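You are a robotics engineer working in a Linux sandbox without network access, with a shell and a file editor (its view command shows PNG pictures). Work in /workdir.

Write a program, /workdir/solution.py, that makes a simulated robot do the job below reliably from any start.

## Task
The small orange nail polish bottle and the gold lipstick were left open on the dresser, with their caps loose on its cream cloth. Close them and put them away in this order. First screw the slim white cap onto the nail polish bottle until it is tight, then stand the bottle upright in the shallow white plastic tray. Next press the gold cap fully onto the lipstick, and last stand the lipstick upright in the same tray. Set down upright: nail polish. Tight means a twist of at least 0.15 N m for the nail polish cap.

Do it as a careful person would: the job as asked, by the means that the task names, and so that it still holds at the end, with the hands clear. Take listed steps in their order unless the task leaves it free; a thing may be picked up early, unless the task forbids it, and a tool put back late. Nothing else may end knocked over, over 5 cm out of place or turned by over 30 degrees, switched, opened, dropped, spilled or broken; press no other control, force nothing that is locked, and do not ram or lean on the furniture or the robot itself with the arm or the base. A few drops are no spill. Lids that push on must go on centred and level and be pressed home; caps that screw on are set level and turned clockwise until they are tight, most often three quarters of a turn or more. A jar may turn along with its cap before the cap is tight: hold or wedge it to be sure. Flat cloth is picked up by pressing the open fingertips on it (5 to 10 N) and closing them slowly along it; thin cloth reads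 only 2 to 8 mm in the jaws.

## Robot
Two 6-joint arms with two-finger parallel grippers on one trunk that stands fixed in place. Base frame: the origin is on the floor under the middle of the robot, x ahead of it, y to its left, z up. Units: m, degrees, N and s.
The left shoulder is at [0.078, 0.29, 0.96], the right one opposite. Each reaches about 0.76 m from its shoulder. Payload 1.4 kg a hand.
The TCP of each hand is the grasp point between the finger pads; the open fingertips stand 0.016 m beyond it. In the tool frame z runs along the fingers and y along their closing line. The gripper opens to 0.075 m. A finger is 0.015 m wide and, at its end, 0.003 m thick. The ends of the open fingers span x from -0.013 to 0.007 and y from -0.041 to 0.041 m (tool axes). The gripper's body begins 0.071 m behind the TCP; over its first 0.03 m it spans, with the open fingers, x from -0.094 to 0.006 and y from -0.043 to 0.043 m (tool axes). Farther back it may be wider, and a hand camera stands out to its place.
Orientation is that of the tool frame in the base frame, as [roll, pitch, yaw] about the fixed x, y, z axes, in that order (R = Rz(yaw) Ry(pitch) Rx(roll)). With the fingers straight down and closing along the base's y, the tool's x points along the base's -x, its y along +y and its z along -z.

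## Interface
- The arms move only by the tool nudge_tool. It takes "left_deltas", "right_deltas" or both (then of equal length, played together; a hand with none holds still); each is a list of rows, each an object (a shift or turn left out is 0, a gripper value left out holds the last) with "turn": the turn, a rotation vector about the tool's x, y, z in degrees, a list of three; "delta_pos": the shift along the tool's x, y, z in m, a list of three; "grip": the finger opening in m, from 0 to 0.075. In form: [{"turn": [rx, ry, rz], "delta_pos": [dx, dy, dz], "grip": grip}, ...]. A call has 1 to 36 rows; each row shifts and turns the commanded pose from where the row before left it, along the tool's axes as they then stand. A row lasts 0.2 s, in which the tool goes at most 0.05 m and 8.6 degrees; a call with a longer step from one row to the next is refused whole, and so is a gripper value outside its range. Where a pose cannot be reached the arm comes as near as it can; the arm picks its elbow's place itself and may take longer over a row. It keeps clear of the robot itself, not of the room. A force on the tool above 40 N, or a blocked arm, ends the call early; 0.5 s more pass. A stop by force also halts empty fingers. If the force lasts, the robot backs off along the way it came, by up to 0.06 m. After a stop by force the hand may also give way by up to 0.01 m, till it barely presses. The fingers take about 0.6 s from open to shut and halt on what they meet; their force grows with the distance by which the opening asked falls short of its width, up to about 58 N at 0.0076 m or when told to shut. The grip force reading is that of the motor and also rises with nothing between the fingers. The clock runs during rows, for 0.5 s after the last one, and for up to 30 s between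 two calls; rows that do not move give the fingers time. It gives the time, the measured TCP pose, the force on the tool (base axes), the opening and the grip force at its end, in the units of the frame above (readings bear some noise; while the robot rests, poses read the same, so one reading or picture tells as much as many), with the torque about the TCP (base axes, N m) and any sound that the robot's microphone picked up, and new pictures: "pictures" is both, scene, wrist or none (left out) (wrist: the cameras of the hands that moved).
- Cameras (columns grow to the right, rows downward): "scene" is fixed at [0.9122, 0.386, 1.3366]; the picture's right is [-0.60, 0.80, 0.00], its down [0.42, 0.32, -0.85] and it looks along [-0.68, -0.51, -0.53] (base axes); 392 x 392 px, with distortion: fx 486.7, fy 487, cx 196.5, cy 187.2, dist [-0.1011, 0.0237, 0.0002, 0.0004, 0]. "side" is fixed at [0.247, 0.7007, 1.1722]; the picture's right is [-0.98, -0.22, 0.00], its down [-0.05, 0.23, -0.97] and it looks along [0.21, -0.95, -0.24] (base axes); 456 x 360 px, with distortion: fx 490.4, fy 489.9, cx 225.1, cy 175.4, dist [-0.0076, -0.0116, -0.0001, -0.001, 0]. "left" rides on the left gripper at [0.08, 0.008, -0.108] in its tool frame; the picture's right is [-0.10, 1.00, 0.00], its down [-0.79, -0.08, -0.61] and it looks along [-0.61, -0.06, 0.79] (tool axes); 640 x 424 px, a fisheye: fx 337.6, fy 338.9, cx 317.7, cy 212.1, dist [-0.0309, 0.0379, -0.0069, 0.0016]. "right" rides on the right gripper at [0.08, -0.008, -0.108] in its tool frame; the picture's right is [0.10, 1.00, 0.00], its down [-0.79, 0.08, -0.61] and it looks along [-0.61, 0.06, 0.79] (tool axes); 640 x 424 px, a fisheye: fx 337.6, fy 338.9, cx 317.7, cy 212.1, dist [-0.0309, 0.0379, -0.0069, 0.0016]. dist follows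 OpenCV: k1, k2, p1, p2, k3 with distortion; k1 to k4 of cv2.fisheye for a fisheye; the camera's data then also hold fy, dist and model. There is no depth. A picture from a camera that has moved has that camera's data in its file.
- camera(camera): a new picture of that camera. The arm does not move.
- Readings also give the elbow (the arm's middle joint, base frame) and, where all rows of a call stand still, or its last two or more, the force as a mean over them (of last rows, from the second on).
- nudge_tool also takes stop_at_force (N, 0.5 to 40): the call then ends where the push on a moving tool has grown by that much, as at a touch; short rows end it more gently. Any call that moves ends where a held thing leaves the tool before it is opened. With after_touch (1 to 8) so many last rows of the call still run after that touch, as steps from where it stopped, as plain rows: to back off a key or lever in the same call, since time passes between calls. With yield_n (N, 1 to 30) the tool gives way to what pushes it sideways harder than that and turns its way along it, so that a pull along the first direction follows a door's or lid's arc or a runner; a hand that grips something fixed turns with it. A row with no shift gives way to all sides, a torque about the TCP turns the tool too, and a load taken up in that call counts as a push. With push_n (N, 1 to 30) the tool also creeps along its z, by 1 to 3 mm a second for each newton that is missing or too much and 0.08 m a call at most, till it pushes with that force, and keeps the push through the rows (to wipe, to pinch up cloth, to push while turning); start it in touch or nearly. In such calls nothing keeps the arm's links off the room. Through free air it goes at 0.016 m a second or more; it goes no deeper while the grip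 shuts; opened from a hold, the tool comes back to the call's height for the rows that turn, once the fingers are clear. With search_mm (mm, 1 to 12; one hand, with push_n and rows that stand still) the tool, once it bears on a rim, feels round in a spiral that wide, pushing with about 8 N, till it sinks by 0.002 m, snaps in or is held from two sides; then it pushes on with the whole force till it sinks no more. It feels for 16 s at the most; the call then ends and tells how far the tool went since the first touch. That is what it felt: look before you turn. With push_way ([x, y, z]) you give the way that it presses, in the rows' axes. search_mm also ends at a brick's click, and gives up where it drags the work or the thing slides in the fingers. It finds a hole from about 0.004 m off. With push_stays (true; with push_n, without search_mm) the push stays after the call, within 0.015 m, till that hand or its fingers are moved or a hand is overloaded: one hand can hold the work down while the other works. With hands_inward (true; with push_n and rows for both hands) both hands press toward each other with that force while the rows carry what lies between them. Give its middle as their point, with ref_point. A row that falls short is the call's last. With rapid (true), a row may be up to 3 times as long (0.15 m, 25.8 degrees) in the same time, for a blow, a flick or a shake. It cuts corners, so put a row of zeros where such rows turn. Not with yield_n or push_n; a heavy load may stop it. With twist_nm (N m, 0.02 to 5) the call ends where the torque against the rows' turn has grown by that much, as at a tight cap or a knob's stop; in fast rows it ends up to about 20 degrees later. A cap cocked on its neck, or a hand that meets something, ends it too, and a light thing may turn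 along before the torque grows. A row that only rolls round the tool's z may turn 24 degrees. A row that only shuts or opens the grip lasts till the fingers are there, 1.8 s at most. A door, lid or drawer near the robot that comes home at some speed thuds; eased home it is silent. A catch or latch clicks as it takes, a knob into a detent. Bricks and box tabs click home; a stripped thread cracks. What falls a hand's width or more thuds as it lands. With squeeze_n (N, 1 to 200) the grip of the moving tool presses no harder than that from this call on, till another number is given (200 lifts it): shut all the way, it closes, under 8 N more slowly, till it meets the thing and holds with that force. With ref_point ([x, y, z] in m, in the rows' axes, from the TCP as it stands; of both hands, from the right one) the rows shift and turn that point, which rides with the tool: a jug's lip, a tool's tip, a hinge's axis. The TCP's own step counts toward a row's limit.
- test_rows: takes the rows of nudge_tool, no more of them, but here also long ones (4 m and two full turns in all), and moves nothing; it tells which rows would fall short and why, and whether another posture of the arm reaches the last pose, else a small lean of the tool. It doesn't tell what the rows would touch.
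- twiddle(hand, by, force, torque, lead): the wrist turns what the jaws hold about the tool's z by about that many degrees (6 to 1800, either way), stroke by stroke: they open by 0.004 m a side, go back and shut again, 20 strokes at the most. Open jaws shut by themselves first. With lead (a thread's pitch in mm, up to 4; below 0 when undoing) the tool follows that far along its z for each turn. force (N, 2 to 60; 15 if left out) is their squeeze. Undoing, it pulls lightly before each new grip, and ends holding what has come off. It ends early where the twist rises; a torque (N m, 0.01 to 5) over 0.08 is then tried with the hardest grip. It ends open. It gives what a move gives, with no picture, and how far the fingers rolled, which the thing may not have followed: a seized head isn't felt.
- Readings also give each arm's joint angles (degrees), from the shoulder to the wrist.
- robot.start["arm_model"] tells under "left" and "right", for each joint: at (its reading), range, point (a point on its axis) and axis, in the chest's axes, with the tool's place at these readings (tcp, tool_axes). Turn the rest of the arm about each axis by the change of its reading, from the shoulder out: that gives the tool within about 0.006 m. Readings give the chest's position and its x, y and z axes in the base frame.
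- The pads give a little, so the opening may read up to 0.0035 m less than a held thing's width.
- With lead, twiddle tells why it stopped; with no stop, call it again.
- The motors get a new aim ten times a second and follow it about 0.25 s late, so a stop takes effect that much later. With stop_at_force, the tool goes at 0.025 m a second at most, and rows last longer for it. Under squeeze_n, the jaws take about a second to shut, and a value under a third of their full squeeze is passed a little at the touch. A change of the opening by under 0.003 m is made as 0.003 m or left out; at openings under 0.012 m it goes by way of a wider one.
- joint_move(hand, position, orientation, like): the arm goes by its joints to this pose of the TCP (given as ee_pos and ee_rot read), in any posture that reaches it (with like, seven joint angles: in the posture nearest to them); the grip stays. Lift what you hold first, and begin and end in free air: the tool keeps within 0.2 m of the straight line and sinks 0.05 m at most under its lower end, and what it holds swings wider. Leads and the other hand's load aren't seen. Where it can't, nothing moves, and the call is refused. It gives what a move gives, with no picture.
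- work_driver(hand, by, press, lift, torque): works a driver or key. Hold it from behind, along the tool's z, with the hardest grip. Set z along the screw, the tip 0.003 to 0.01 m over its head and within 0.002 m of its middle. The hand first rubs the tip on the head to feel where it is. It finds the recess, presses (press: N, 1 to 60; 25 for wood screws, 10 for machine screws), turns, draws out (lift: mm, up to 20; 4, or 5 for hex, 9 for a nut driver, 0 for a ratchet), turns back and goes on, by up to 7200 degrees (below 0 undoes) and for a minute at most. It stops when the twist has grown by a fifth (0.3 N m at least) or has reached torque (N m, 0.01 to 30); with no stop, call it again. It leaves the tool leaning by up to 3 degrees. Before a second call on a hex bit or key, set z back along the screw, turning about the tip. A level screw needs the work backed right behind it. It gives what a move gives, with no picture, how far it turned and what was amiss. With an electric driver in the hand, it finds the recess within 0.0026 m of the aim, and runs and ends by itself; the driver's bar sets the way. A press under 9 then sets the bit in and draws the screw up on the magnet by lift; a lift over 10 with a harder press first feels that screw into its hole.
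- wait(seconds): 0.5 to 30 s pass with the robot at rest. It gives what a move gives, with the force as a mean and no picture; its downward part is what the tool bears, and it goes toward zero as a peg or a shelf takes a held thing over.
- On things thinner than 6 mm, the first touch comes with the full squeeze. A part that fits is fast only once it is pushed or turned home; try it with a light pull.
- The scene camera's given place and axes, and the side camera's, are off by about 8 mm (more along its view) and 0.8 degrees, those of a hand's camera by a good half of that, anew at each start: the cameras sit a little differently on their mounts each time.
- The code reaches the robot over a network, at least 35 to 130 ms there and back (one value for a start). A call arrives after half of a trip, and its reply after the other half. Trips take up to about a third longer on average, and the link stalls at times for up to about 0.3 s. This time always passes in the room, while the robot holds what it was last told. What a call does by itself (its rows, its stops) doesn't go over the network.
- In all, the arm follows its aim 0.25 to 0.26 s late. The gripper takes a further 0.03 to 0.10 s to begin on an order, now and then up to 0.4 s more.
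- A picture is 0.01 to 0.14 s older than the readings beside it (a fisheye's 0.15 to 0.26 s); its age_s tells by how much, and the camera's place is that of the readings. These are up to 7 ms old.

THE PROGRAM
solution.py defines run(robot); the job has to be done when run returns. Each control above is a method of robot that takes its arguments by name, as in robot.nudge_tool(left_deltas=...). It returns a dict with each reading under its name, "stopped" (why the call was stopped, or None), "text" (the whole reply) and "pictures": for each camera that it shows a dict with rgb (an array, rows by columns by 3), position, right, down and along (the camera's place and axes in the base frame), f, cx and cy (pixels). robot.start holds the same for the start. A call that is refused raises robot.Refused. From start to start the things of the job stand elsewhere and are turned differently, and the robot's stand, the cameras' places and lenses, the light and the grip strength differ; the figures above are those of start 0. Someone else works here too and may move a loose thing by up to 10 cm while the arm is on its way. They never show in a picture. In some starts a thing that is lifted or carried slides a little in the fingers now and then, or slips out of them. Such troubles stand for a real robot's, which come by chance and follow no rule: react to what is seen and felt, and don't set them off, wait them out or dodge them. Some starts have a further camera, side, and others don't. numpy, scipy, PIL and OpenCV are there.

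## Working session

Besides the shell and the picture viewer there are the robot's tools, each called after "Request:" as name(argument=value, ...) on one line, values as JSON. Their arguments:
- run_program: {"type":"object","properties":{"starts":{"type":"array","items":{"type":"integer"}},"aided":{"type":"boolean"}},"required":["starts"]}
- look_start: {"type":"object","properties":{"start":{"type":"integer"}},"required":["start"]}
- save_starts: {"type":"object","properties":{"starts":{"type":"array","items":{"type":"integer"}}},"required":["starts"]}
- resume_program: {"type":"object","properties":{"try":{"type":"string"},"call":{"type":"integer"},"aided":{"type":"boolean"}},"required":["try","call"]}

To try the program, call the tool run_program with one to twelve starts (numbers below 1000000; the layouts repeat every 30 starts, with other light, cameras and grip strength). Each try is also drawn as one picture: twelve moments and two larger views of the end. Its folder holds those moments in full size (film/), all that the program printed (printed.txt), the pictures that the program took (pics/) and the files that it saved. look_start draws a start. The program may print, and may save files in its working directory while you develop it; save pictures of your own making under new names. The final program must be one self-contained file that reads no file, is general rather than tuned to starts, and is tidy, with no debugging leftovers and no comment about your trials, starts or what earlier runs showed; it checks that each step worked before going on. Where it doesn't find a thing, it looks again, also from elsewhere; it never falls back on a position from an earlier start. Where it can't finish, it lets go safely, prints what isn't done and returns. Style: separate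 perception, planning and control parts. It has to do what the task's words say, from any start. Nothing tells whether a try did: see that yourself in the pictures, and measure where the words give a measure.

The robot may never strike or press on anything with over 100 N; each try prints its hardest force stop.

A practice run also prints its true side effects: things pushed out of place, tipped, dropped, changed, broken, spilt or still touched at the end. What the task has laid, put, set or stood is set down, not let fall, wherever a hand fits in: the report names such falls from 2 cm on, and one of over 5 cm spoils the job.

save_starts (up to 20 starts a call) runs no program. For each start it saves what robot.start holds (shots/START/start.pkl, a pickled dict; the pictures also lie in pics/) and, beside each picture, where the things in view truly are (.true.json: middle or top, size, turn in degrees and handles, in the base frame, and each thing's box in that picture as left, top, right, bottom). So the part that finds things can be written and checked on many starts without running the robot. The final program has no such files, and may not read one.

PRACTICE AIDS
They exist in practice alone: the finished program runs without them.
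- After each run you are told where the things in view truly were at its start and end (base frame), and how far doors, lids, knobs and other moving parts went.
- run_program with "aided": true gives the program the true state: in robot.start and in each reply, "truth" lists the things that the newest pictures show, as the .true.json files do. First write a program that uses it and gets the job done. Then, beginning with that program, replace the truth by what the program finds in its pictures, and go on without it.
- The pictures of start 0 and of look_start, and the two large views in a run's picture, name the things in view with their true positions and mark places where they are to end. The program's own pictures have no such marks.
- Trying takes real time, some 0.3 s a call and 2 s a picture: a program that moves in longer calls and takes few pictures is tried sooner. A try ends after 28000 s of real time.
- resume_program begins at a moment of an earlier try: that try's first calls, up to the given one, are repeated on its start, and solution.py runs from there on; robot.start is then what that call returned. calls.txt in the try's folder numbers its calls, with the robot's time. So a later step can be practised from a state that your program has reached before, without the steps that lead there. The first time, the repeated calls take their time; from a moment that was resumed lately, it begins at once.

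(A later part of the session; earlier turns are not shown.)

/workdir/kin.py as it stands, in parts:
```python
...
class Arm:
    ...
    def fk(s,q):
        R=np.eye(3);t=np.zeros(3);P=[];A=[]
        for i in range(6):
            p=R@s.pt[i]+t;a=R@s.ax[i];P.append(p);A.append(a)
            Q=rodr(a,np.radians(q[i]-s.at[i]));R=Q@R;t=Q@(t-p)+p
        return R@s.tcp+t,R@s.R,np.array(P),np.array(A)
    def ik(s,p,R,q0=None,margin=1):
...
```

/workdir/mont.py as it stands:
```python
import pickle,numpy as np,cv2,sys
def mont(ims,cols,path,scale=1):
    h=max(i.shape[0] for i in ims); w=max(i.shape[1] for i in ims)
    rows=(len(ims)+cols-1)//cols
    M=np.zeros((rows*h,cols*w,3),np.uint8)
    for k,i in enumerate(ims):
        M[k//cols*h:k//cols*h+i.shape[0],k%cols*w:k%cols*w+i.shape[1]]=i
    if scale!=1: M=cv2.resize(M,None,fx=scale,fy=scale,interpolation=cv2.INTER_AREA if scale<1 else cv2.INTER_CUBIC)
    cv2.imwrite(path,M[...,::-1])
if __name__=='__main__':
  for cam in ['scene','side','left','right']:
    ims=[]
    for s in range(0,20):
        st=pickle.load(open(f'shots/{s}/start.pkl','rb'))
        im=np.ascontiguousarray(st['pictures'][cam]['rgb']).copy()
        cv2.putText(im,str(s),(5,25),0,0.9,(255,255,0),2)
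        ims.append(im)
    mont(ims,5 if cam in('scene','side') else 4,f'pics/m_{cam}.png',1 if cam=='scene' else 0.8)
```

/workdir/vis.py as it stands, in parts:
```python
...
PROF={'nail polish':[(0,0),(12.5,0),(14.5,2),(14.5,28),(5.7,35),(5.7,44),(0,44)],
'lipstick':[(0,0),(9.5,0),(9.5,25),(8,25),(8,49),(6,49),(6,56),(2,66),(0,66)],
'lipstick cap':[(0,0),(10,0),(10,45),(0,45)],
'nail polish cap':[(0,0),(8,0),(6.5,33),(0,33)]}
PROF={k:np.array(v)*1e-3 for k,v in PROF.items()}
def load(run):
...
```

View /workdir/pics/a.png

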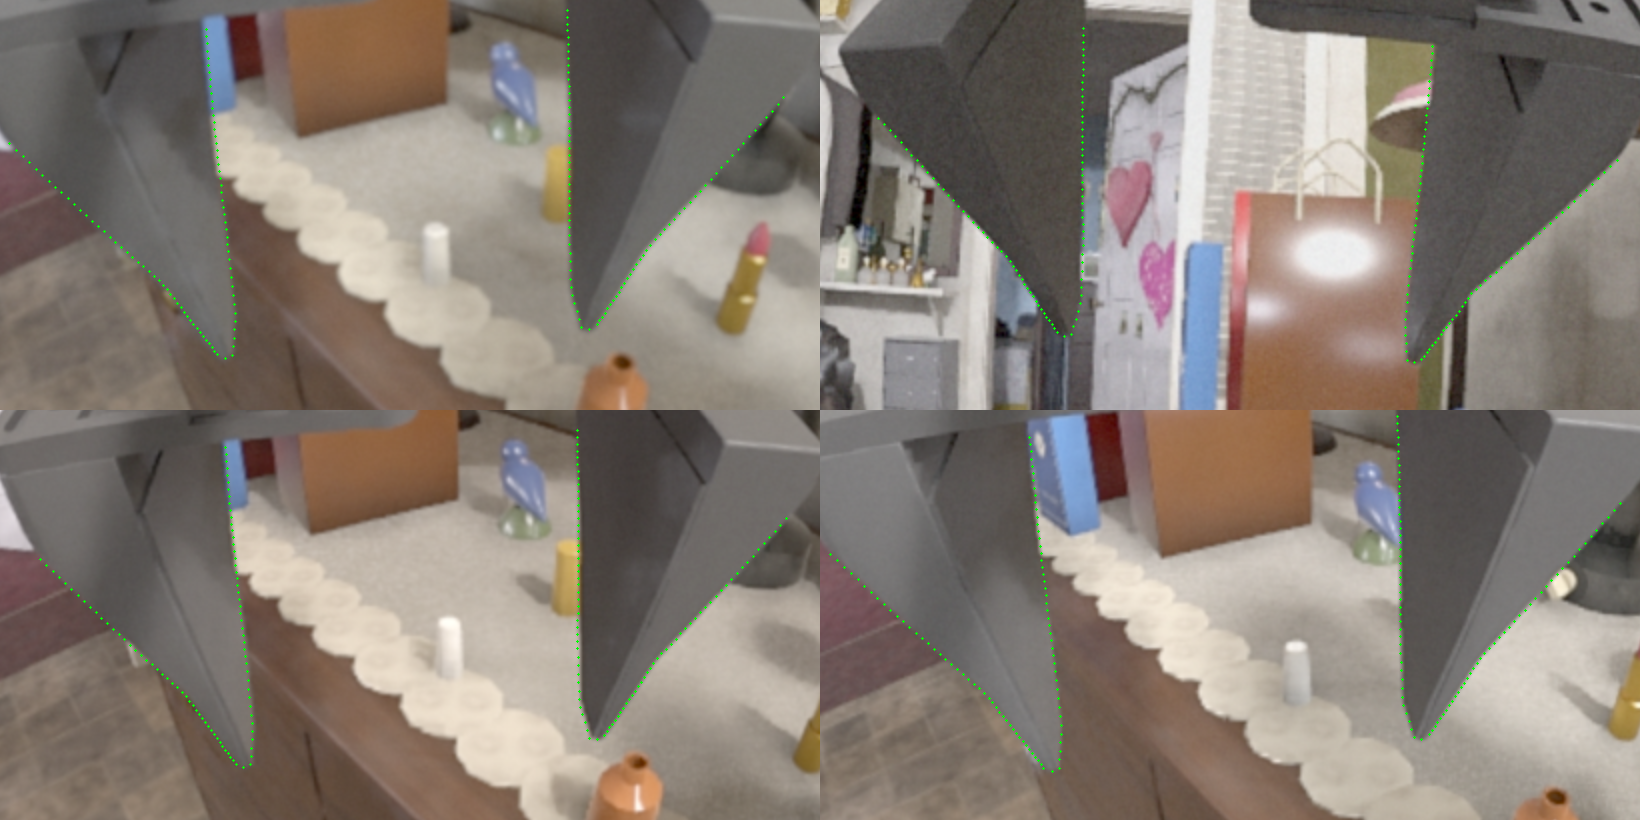

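```bash
cd /workdir; python3 - <<'E'
from kin import *
np.set_printoptions(precision=2,suppress=True,linewidth=200)
for s in (0,1):
    st=pickle.load(open(f'shots/{s}/start.pkl','rb')); A=Arm(st,'left')
    L=[l for l in pickle.load(open(f'runs/004_start{s}/log.pkl','rb')) if 'cmd' in l]
    E=[];T=[]
    for l in L:
        qj=np.array(l['left_joint angles'])[[0,1,3,4,5,6]]
        p=np.array(l['left_ee_pos']);R=Rot.from_euler('xyz',l['left_ee_rot'],degrees=True).as_matrix()
        qc=A.ik(*l['cmd'],qj)[0]; qm=A.ik(p,R,qj+0.5)[0]; pp,RR,P,Ax=A.fk(qm); J=np.r_[np.cross(Ax,pp-P).T,Ax.T]
        E.append(np.radians(qc-qm)); T.append(J.T@np.r_[l['left_ft_force'],l['left_torque']])
    E,T=np.array(E),np.array(T)
    for j in range(6):
        c=np.polyfit(E[:,j],T[:,j],1); print(s,j,'kp',-c[0].round(1),'off',c[1].round(3),'res',np.std(T[:,j]-np.polyval(c,E[:,j])).round(3),'range',np.degrees([E[:,j].min(),E[:,j].max()]),T[:,j].min().round(2),T[:,j].max().round(2))
E
```

```text
0 0 kp 13.5 off -0.062 res 0.273 range [-0.29  0.25] -0.89 0.65
0 1 kp 28.8 off 0.357 res 0.444 range [-1.16  0.8 ] -1.17 1.5
0 2 kp 87.4 off 0.505 res 0.873 range [-0.79  1.33] -1.9 2.7
0 3 kp 24.6 off 0.367 res 0.598 range [-1.08  0.47] -1.15 1.76
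0 4 kp 4.9 off 0.032 res 0.09 range [-0.59  0.85] -0.24 0.27
0 5 kp 2.3 off -0.008 res 0.041 range [-0.41  0.54] -0.1 0.09
1 0 kp 13.9 off -0.048 res 0.282 range [-0.32  0.22] -0.89 0.64
1 1 kp 15.9 off 0.163 res 0.549 range [-1.12  0.87] -1.29 1.37
1 2 kp 125.1 off 0.453 res 0.962 range [-0.86  0.6 ] -1.67 2.99
1 3 kp 60.9 off 0.185 res 0.654 range [-0.8   0.58] -1.15 1.95
1 4 kp 7.8 off 0.017 res 0.091 range [-0.5   0.57] -0.24 0.26
1 5 kp 5.7 off 0.002 res 0.037 range [-0.56  0.67] -0.11 0.11
```

```bash
cd /workdir; python3 - <<'E'
from vis import *
import json,glob
from mont import mont
S={}; tiles=[]
for s in range(40):
    st=pickle.load(open(f'shots/{s}/start.pkl','rb'))
    for c in('left','right'):
        im=st['pictures'][c]['rgb']
        for t in json.load(open(f'shots/{s}/pics/000_{c}.true.json'))['things']:
            if t['name'] in PROF and 'box' in t:
                x0,y0,x1,y1=t['box']
                if min(x0,y0)<12: continue
                cx,cy=(x0+x1)//2,(y0+y1)//2
                if t['name']=='lipstick': cy=y0+(y1-y0)*1//3
                col=np.median(im[cy-3:cy+4,cx-1:cx+2].reshape(-1,3),0)
                ring=im[y0-10:y1+10,x0-14:x1+14].reshape(-1,3).astype(float); ok=(ring.max(1)-ring.min(1)<0.3*ring.max(1))&(ring.sum(1)>np.percentile(ring.sum(1),50))
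                if col.max()<45 or ok.sum()<10: continue
                S.setdefault(t['name'],[]).append(np.r_[col,np.median(ring[ok],0)])
                if t['name']=='nail polish cap' and len(tiles)<32: tiles.append(cv2.resize(im[cy-24:cy+24,cx-24:cx+24][::-1,::-1],None,fx=4,fy=4,interpolation=cv2.INTER_CUBIC))
def hsv(a): return cv2.cvtColor((a/255).astype(np.float32)[None],cv2.COLOR_RGB2HSV)[0]
for n,a in S.items():
    a=np.array(a); print(n,len(a))
    for lab,v in(('raw',hsv(a[:,:3])),('cloth',hsv(a[:,3:])),('rel',hsv(a[:,:3]/a[:,3:]*128))):
        print('   ',lab,*[np.round(np.percentile(v[:,k],[2,10,50,90,98]),2) for k in range(3)])
mont(tiles,8,'pics/a.png')
E
```

```text
nail polish 53
    raw [20.02 20.87 21.74 23.51 23.99] [0.53 0.58 0.71 0.73 0.75] [0.33 0.38 0.56 0.81 0.96]
    cloth [27.06 31.65 34.84 39.8  46.49] [0.11 0.15 0.21 0.26 0.26] [0.42 0.45 0.58 0.71 0.84]
    rel [19.04 20.29 22.01 23.84 24.45] [0.39 0.46 0.63 0.67 0.68] [0.29 0.37 0.49 0.6  0.69]
nail polish cap 39
    raw [20.76 29.54 35.71 40.98 48.6 ] [0.06 0.08 0.13 0.18 0.22] [0.5  0.56 0.72 0.9  0.97]
    cloth [27.97 31.9  36.77 40.   44.09] [0.12 0.15 0.19 0.26 0.27] [0.5  0.56 0.68 0.84 0.98]
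    rel [206.64 213.91 219.39 223.67 228.18] [0.02 0.04 0.08 0.1  0.13] [0.47 0.5  0.56 0.6  0.67]
lipstick cap 33
    raw [35.24 37.27 40.   41.16 41.4 ] [0.58 0.66 0.68 0.72 0.74] [0.42 0.52 0.66 0.79 0.85]
    cloth [25.81 28.86 35.62 39.83 47.37] [0.1  0.12 0.16 0.22 0.24] [0.43 0.51 0.65 0.73 0.78]
    rel [41.19 41.64 43.16 44.18 44.89] [0.51 0.6  0.63 0.65 0.67] [0.39 0.44 0.52 0.57 0.59]
lipstick 53
    raw [35.02 36.28 38.52 41.01 41.85] [0.61 0.68 0.77 0.82 0.84] [0.28 0.35 0.47 0.6  0.63]
    cloth [27.66 30.21 36.   40.   49.07] [0.1  0.14 0.16 0.21 0.23] [0.39 0.52 0.64 0.73 0.8 ]
    rel [38.48 39.84 41.66 43.43 44.06] [0.52 0.61 0.73 0.79 0.81] [0.3  0.32 0.38 0.42 0.45]
```

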